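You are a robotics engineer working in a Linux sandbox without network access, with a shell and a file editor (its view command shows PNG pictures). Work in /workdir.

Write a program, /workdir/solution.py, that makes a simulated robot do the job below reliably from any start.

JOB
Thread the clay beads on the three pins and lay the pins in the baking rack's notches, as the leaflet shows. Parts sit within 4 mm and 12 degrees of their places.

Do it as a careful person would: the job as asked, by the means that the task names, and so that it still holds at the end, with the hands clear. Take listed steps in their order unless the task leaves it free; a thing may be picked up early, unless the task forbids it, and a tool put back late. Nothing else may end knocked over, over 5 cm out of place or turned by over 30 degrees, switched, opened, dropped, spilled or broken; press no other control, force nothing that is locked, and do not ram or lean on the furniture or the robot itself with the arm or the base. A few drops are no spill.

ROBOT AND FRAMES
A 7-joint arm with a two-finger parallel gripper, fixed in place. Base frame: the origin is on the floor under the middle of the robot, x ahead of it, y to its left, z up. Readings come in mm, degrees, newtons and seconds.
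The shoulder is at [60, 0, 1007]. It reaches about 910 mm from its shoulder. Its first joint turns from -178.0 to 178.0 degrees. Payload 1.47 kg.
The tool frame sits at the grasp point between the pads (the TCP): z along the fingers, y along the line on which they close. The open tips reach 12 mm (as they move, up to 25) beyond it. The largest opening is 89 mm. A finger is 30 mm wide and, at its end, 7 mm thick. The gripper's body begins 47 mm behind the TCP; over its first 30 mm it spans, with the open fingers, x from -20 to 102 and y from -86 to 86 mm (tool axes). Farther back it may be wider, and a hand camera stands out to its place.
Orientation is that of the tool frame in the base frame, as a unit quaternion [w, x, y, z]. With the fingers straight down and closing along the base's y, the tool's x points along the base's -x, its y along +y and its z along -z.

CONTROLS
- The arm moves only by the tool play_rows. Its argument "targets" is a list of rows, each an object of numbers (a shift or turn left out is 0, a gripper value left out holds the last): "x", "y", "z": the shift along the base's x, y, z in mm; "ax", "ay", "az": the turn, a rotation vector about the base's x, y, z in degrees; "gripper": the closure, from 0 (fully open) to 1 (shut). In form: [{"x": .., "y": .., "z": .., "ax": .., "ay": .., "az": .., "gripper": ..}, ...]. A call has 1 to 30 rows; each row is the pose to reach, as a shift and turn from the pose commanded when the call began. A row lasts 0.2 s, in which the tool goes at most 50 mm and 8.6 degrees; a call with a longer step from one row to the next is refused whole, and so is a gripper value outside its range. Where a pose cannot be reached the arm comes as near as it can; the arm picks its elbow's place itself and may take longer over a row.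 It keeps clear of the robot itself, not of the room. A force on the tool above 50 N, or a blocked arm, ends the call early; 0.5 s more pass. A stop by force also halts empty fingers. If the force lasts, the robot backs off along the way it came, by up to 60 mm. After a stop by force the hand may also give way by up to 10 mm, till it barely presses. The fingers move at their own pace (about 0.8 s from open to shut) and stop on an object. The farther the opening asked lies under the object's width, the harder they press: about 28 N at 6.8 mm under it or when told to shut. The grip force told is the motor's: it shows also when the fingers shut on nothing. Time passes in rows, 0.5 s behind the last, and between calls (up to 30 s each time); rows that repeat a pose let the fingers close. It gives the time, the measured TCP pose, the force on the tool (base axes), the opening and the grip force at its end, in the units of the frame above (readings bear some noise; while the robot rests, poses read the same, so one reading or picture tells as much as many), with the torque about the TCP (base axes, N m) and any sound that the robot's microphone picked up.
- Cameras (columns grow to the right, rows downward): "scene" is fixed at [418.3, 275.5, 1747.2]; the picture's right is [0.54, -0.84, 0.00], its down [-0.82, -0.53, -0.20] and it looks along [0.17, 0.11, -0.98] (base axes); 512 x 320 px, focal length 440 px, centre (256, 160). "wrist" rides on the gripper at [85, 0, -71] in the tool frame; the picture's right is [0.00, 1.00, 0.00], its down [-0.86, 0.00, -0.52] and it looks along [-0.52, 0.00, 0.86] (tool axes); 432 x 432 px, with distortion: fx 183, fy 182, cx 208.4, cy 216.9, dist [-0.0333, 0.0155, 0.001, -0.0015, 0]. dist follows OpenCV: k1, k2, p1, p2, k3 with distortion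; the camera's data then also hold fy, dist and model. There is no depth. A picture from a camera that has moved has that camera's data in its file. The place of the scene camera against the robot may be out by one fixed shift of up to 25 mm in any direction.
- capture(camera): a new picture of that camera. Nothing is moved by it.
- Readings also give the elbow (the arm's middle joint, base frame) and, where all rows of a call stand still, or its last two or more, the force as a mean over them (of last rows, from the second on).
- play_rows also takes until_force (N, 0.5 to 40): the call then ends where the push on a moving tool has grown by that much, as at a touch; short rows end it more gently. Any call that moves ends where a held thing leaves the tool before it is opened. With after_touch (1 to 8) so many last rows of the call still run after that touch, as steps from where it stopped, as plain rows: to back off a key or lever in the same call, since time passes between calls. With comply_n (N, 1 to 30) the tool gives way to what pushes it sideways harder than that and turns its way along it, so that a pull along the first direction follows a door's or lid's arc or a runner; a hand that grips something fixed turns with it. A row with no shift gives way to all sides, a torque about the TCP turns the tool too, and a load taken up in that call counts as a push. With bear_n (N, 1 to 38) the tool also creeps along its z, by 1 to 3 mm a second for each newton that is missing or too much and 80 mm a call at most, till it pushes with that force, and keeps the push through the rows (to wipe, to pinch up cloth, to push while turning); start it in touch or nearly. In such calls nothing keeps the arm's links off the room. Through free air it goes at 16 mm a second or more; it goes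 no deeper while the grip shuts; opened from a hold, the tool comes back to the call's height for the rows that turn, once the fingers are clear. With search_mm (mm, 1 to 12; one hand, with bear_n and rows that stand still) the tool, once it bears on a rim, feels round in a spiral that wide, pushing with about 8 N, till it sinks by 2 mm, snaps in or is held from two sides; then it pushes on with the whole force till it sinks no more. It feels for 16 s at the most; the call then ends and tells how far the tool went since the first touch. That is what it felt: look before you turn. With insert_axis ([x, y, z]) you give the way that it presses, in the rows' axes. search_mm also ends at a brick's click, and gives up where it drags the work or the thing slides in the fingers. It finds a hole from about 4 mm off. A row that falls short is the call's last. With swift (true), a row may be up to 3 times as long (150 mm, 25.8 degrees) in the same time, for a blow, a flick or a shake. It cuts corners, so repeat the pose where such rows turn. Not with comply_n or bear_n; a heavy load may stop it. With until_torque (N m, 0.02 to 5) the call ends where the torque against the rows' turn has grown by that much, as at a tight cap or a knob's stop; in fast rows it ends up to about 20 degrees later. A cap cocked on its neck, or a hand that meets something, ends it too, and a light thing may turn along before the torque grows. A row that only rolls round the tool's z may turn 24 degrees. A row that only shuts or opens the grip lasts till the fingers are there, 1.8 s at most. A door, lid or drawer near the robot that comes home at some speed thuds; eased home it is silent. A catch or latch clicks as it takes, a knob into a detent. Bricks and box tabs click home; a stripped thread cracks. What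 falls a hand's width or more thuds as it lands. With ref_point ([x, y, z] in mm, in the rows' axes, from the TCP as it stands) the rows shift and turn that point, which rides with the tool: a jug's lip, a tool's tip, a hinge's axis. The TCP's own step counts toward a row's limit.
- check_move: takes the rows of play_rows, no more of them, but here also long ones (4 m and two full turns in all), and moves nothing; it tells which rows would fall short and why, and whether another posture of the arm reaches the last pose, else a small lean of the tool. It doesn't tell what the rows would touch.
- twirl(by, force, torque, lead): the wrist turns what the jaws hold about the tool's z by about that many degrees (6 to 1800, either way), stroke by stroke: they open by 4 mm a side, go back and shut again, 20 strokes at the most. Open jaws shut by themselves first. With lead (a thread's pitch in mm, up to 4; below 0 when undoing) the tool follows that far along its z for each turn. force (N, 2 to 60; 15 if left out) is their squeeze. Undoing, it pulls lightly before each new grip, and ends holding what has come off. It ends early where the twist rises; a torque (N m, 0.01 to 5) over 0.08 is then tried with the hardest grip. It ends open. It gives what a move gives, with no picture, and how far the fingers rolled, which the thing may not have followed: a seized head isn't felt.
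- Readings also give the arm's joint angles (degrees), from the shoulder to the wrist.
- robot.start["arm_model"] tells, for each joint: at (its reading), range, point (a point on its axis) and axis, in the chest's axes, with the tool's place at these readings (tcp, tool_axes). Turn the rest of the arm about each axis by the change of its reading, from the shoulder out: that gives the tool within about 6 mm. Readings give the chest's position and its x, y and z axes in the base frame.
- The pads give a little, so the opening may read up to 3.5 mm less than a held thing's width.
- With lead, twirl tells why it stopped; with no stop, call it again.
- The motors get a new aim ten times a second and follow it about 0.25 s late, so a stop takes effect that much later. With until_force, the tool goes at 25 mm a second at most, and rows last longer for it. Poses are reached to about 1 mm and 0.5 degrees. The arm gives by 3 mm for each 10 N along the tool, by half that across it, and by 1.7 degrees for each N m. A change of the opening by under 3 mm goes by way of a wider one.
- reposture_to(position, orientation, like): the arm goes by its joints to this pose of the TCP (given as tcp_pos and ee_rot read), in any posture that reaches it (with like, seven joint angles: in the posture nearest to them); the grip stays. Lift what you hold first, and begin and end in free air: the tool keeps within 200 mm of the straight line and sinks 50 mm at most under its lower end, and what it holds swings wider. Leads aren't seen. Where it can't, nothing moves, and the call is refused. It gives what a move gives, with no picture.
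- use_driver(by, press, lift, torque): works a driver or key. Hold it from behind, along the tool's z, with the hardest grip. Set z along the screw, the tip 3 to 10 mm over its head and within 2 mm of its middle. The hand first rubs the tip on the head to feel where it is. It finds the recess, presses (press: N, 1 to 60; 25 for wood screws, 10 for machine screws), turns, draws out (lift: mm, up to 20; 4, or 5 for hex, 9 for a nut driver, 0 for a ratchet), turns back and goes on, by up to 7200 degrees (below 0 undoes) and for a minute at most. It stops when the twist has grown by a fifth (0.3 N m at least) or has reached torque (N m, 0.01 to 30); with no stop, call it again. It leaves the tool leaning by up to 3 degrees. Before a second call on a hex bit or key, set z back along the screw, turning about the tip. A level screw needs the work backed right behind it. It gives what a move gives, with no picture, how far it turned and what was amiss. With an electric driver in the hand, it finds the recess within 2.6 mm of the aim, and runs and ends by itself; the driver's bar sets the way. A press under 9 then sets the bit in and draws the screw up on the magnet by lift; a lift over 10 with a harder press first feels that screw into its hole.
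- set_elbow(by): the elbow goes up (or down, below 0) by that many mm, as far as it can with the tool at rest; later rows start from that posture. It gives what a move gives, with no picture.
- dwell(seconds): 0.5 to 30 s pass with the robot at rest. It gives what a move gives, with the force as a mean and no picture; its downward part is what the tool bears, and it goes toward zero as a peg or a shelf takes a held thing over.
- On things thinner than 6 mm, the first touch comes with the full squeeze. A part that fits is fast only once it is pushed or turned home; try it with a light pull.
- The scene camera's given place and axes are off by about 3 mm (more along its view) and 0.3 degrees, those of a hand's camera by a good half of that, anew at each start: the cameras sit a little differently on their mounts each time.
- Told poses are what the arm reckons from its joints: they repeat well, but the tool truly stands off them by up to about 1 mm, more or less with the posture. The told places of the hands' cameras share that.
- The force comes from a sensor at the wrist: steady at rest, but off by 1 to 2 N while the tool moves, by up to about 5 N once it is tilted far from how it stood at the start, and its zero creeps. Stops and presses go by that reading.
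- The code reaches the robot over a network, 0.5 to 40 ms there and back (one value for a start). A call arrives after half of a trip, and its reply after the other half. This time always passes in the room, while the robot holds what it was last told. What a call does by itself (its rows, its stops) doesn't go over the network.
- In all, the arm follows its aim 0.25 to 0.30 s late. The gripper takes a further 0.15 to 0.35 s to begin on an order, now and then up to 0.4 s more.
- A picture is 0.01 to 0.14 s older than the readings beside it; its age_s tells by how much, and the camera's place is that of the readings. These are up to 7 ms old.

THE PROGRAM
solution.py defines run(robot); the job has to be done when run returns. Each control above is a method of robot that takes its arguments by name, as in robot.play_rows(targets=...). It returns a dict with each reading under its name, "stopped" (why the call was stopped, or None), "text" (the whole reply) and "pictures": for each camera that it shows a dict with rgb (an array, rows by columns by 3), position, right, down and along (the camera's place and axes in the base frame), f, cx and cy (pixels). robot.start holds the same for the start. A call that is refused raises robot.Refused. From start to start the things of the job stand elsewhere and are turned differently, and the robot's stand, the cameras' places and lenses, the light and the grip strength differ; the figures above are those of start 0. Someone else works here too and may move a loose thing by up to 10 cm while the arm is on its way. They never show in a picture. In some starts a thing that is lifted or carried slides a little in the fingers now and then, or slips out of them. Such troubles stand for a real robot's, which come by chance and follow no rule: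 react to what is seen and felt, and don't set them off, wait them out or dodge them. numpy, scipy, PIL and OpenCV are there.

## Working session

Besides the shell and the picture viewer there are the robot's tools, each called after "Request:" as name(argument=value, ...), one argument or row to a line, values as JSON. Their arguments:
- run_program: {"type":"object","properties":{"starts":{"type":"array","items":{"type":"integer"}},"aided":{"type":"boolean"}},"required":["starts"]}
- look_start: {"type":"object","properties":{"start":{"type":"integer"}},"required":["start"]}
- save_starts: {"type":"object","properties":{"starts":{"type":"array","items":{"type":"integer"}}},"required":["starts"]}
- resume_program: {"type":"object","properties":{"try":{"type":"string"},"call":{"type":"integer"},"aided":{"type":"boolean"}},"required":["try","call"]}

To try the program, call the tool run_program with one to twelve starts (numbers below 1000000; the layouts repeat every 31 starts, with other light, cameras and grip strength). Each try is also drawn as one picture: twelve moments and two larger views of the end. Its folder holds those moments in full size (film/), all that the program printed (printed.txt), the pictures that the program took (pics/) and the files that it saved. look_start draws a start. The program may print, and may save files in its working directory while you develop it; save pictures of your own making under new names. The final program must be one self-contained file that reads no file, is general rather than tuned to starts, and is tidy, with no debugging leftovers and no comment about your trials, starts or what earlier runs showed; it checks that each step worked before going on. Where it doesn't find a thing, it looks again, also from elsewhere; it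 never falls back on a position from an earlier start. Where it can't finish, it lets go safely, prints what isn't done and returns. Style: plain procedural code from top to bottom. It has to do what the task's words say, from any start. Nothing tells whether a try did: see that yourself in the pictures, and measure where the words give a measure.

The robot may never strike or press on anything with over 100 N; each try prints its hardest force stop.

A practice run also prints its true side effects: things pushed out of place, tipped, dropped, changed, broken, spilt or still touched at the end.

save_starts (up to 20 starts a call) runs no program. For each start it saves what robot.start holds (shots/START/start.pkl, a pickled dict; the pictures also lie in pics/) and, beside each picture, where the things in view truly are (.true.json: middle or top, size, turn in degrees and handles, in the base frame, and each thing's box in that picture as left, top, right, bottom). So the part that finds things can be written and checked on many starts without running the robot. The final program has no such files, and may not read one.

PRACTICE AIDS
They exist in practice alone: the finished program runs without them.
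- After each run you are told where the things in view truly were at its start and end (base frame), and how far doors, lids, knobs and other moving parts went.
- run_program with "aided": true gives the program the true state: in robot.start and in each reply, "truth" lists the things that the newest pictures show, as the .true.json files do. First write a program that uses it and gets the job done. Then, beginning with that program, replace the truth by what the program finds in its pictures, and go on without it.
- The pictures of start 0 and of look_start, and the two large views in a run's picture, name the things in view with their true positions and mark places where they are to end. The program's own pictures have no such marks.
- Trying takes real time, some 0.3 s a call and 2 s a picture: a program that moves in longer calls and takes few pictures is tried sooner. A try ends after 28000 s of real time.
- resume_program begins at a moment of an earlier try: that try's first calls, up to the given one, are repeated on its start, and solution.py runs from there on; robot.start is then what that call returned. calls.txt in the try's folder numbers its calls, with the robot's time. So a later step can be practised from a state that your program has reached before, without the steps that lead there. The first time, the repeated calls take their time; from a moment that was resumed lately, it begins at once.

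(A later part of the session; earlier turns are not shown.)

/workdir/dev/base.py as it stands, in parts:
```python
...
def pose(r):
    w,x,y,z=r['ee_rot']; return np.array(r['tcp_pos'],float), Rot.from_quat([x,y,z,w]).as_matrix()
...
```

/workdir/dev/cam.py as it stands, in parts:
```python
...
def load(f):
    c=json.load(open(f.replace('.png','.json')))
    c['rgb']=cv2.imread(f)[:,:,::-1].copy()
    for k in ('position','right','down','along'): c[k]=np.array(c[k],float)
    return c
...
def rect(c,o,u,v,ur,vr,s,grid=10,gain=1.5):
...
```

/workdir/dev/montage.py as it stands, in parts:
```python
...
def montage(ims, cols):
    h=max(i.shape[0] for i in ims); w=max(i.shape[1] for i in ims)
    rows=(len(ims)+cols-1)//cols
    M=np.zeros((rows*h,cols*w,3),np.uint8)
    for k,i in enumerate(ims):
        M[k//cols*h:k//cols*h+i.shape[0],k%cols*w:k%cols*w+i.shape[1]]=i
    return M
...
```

View /workdir/view/a.png

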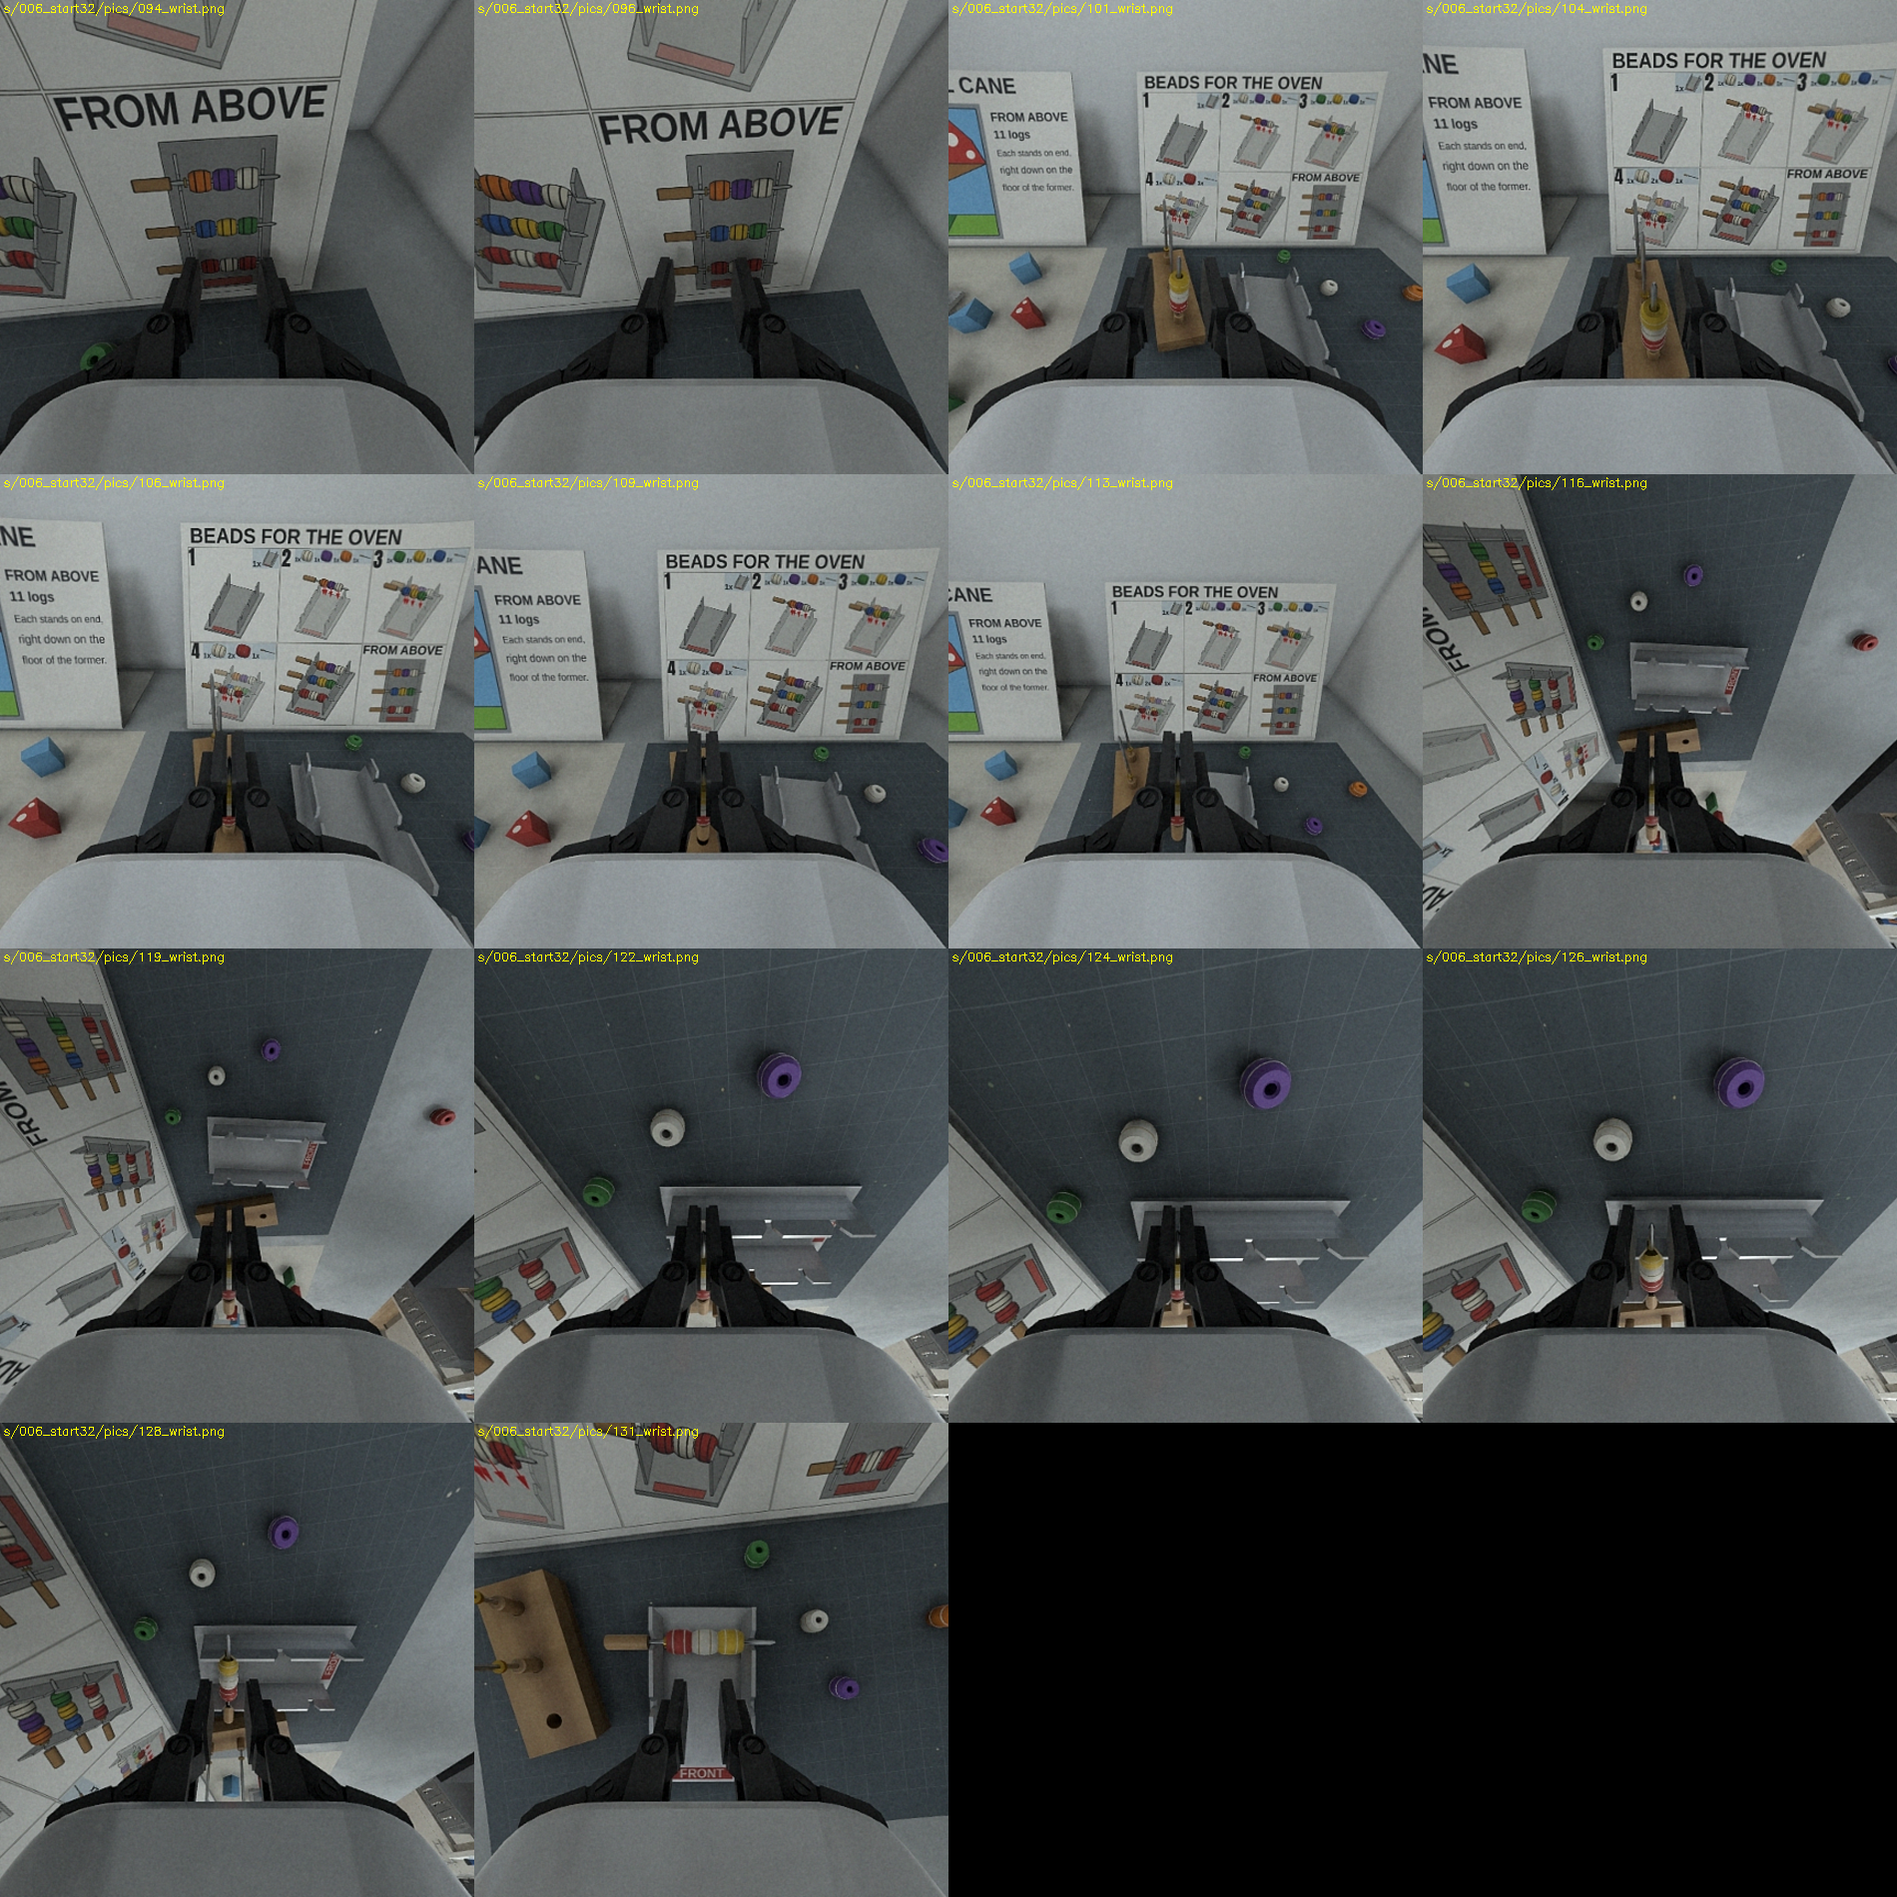

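```bash
cd /workdir; grep "stopped in" runs/006_start32/printed.txt; cat > dev/t3.py <<'E'
import sys; sys.path.insert(0,'dev')
from cam import *; from montage import montage
P='runs/006_start32/pics/'
u=np.array([0,-1.,0]); v=np.array([.5,0,.866]); o=np.array([786,-351,749.])
a=np.radians(-97); ex=np.array([np.cos(a),np.sin(a),0]); ey=np.array([-np.sin(a),np.cos(a),0]); ez=np.array([0,0,1.]); r=np.array([619,-270,740.])
A=rect(load(P+'094_wrist.png'),o,u,v,(15,120),(45,115),14,gain=2.2,grid=5)
B=rect(load(P+'131_wrist.png'),r+ez*33,ex,ey,(-95,68.4),(25,90),9,gain=1.6,grid=5)
w=min(A.shape[1],B.shape[1])
cv2.imwrite('view/a.png',np.vstack([A[:,:w],B[:,:w]]))
E
python3 dev/t3.py
```

```text
go [ 661.4 -334.9  788.1] err [-0.1 -0.2  7.6] [-0.1  0.1  0. ] stopped in row 6: the force on the tool changed by as much as was asked; the commanded pose now lies on the row's line, as far along as the tool got [-20.9, 64.4, -25.6, 48.6, 32.6, 76.8, 53.7] [0.4, 0.7, -1.0] 3.5 117.2
```

View /workdir/view/a.png

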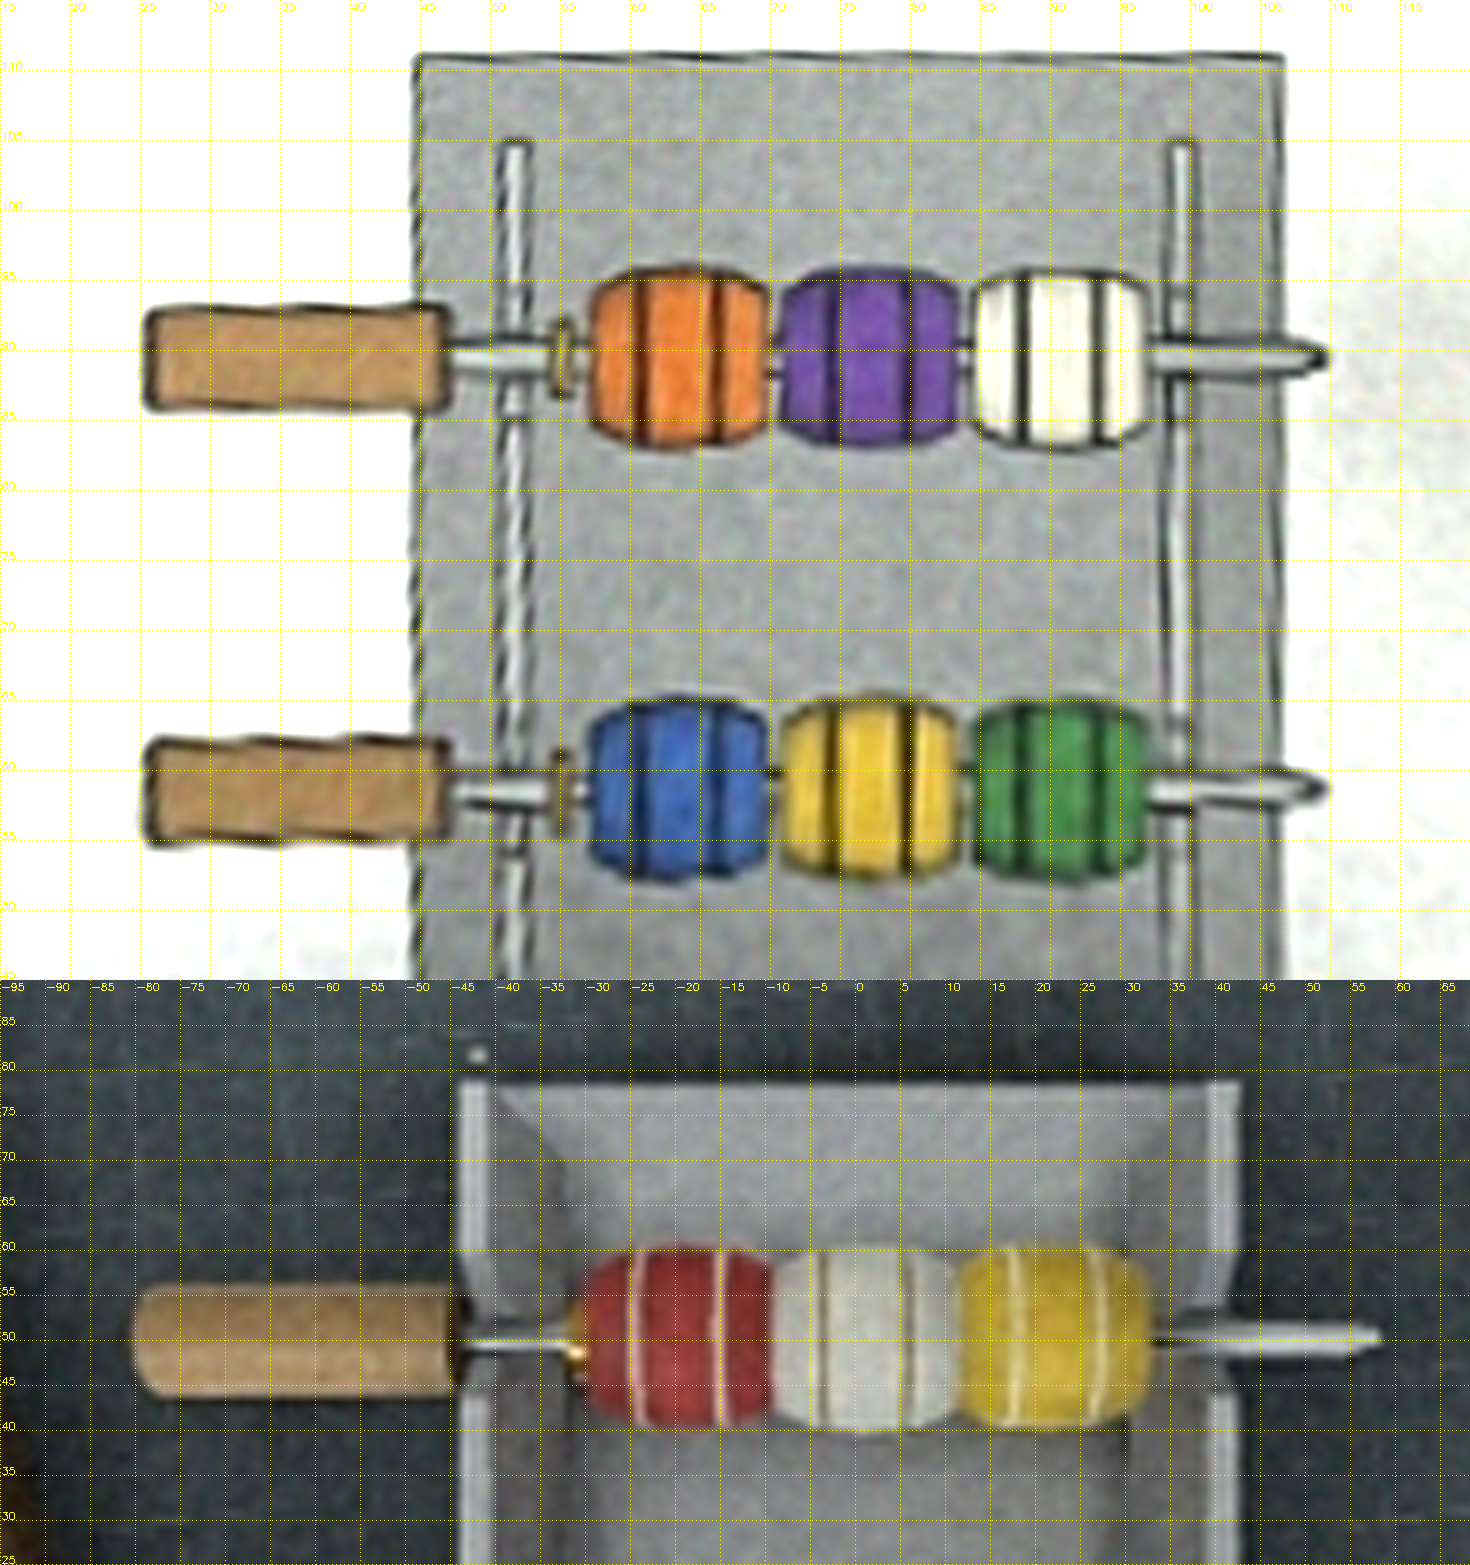

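```bash
cd /workdir; cat > dev/t4.py <<'E'
import sys; sys.path.insert(0,'dev')
from cam import *; from montage import montage
ims=[]
for s in (0,34,9,13,18,29):
    c=load(f'shots/{s}/pics/000_scene.png')
    ims.append(rect(c,[0,0,740],[0,-1,0],[1,0,0],(-800,800) if s else (-900,700),(-50,1100),0.55,grid=100,gain=1.3))
cv2.imwrite('view/a.png',montage(ims,2))
E
python3 dev/t4.py
```

```text
(no output)
```

View /workdir/view/a.png

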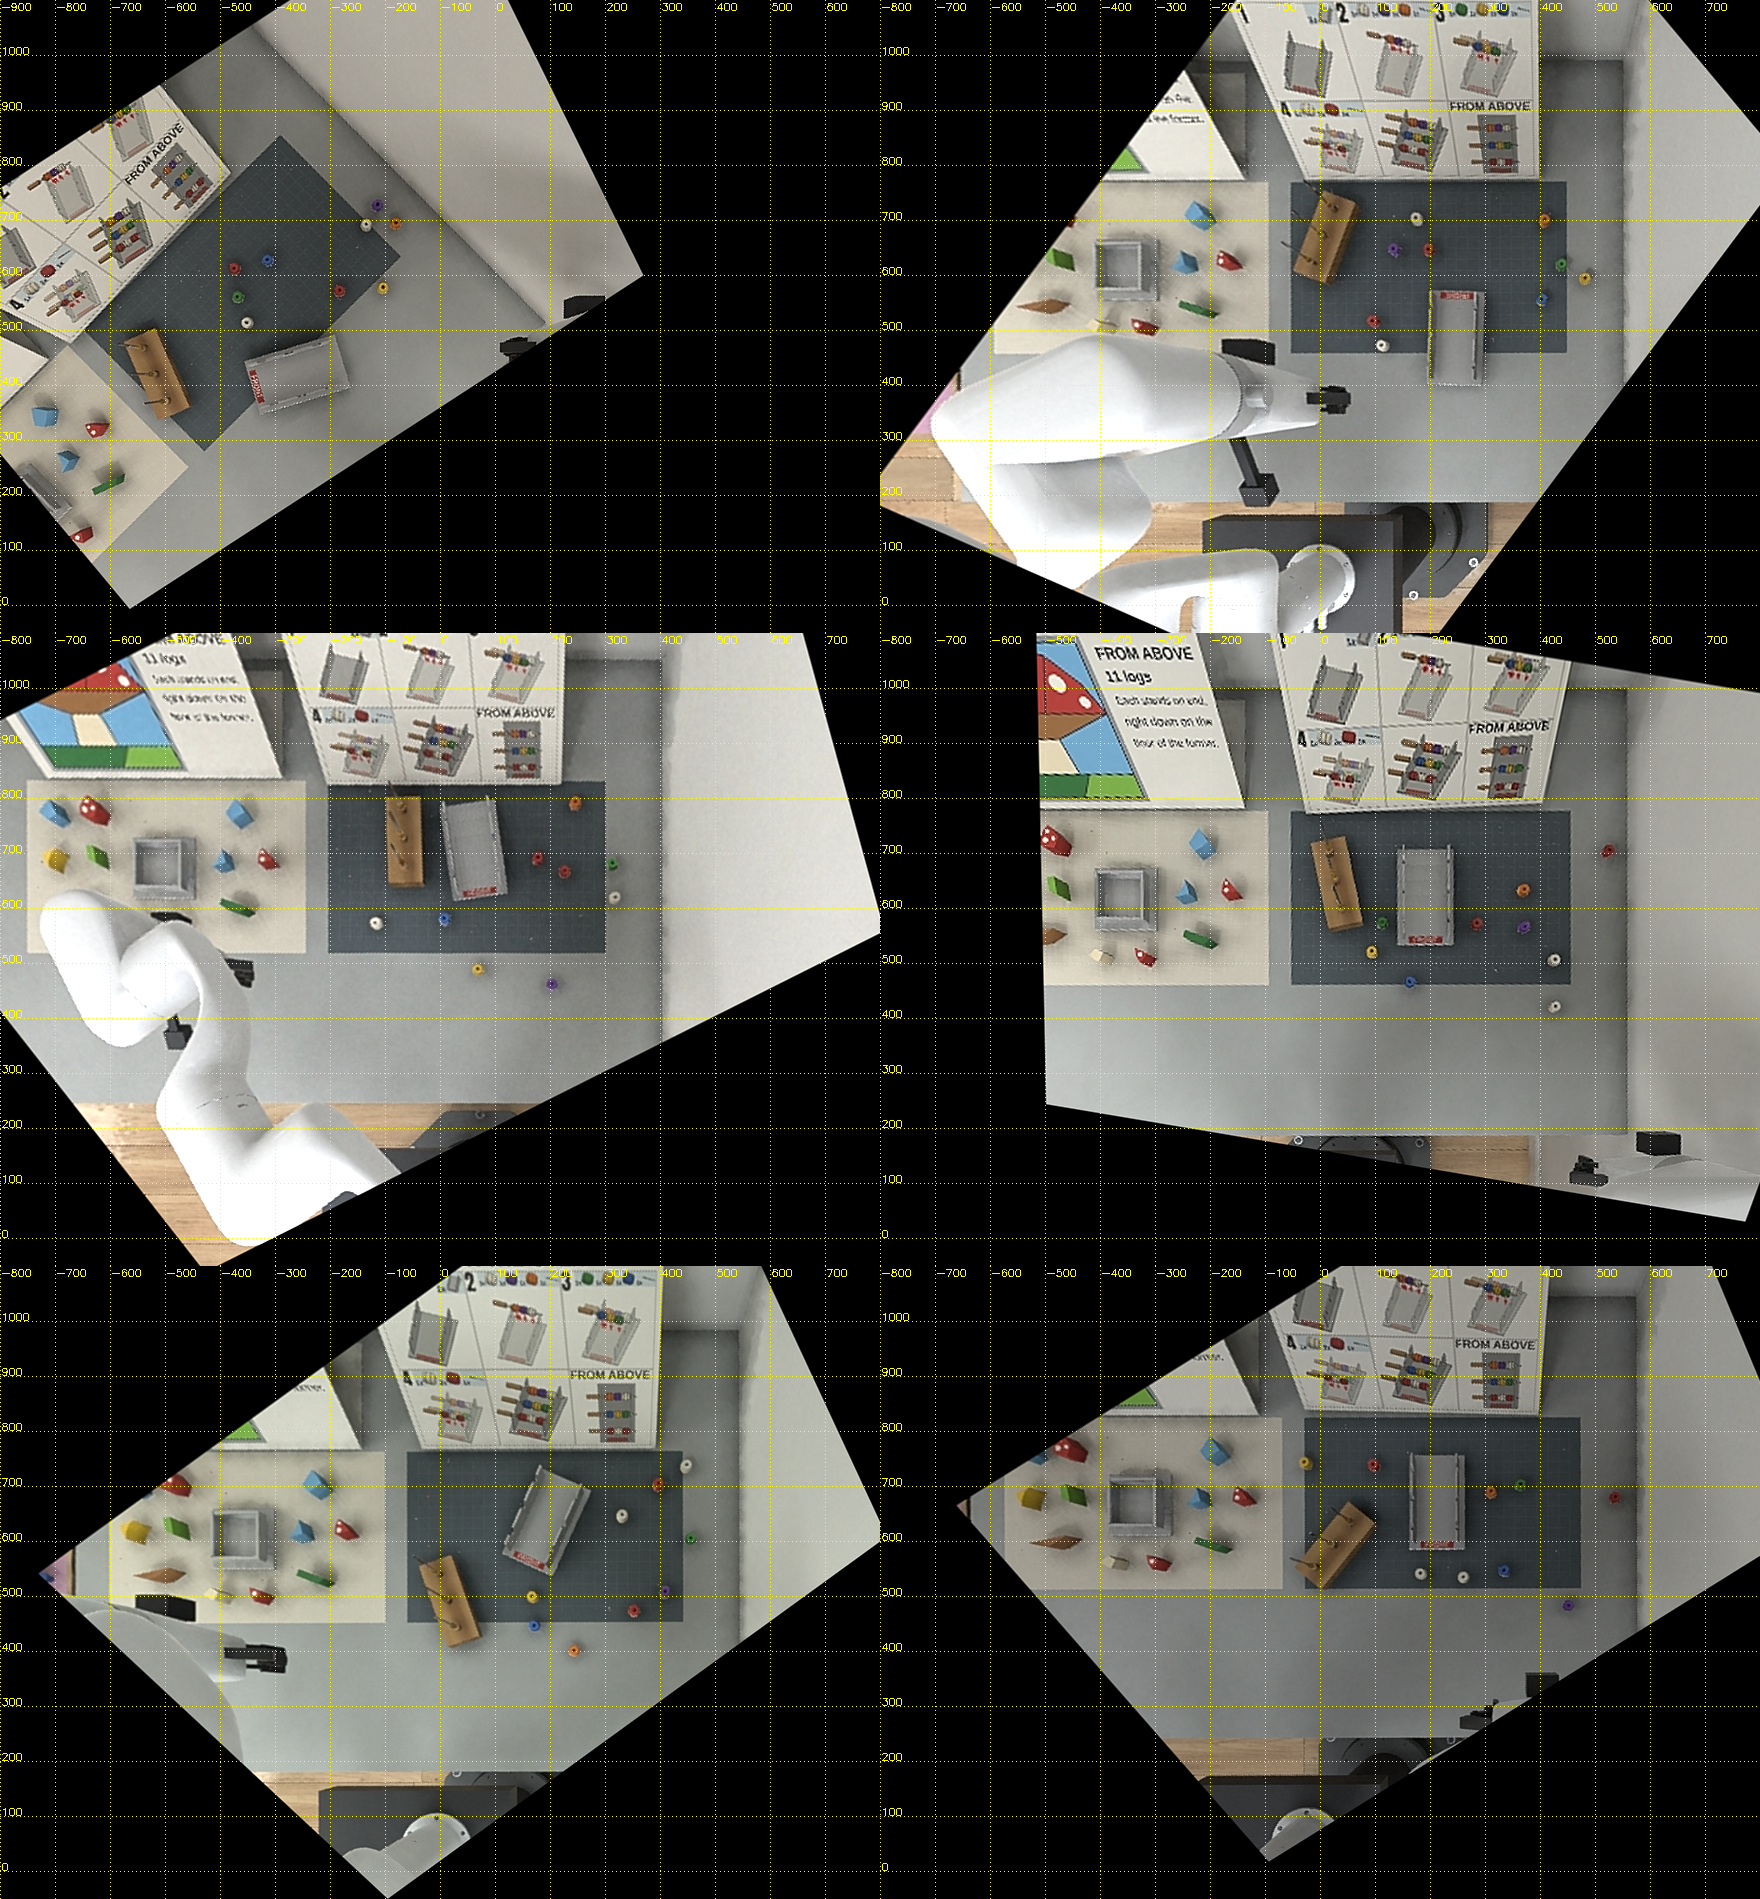

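```bash
cd /workdir; cat > dev/t5.py <<'E'
import sys,pickle; sys.path.insert(0,'dev')
from cam import *; from montage import montage; from base import pose
ims=[]
for s,pl in ((8,'xz'),(31,'yz'),(12,'xz'),(38,'xz')):
    d=pickle.load(open(f'shots/{s}/start.pkl','rb')); p,R=pose(d); c=d['pictures']['scene']
    print(s,np.round(R.T@(c['position']-p)))
    ims.append(rect(c,p,R[:,0] if pl=='xz' else R[:,1],-R[:,2],(-110,150),(-60,240),3,grid=20,gain=1.2))
cv2.imwrite('view/a.png',montage(ims,2))
E
python3 dev/t5.py
```

```text
8 [  54.  303. -341.]
31 [ 501.  246. -481.]
12 [252. 400. -57.]
38 [401. 285. -66.]
```

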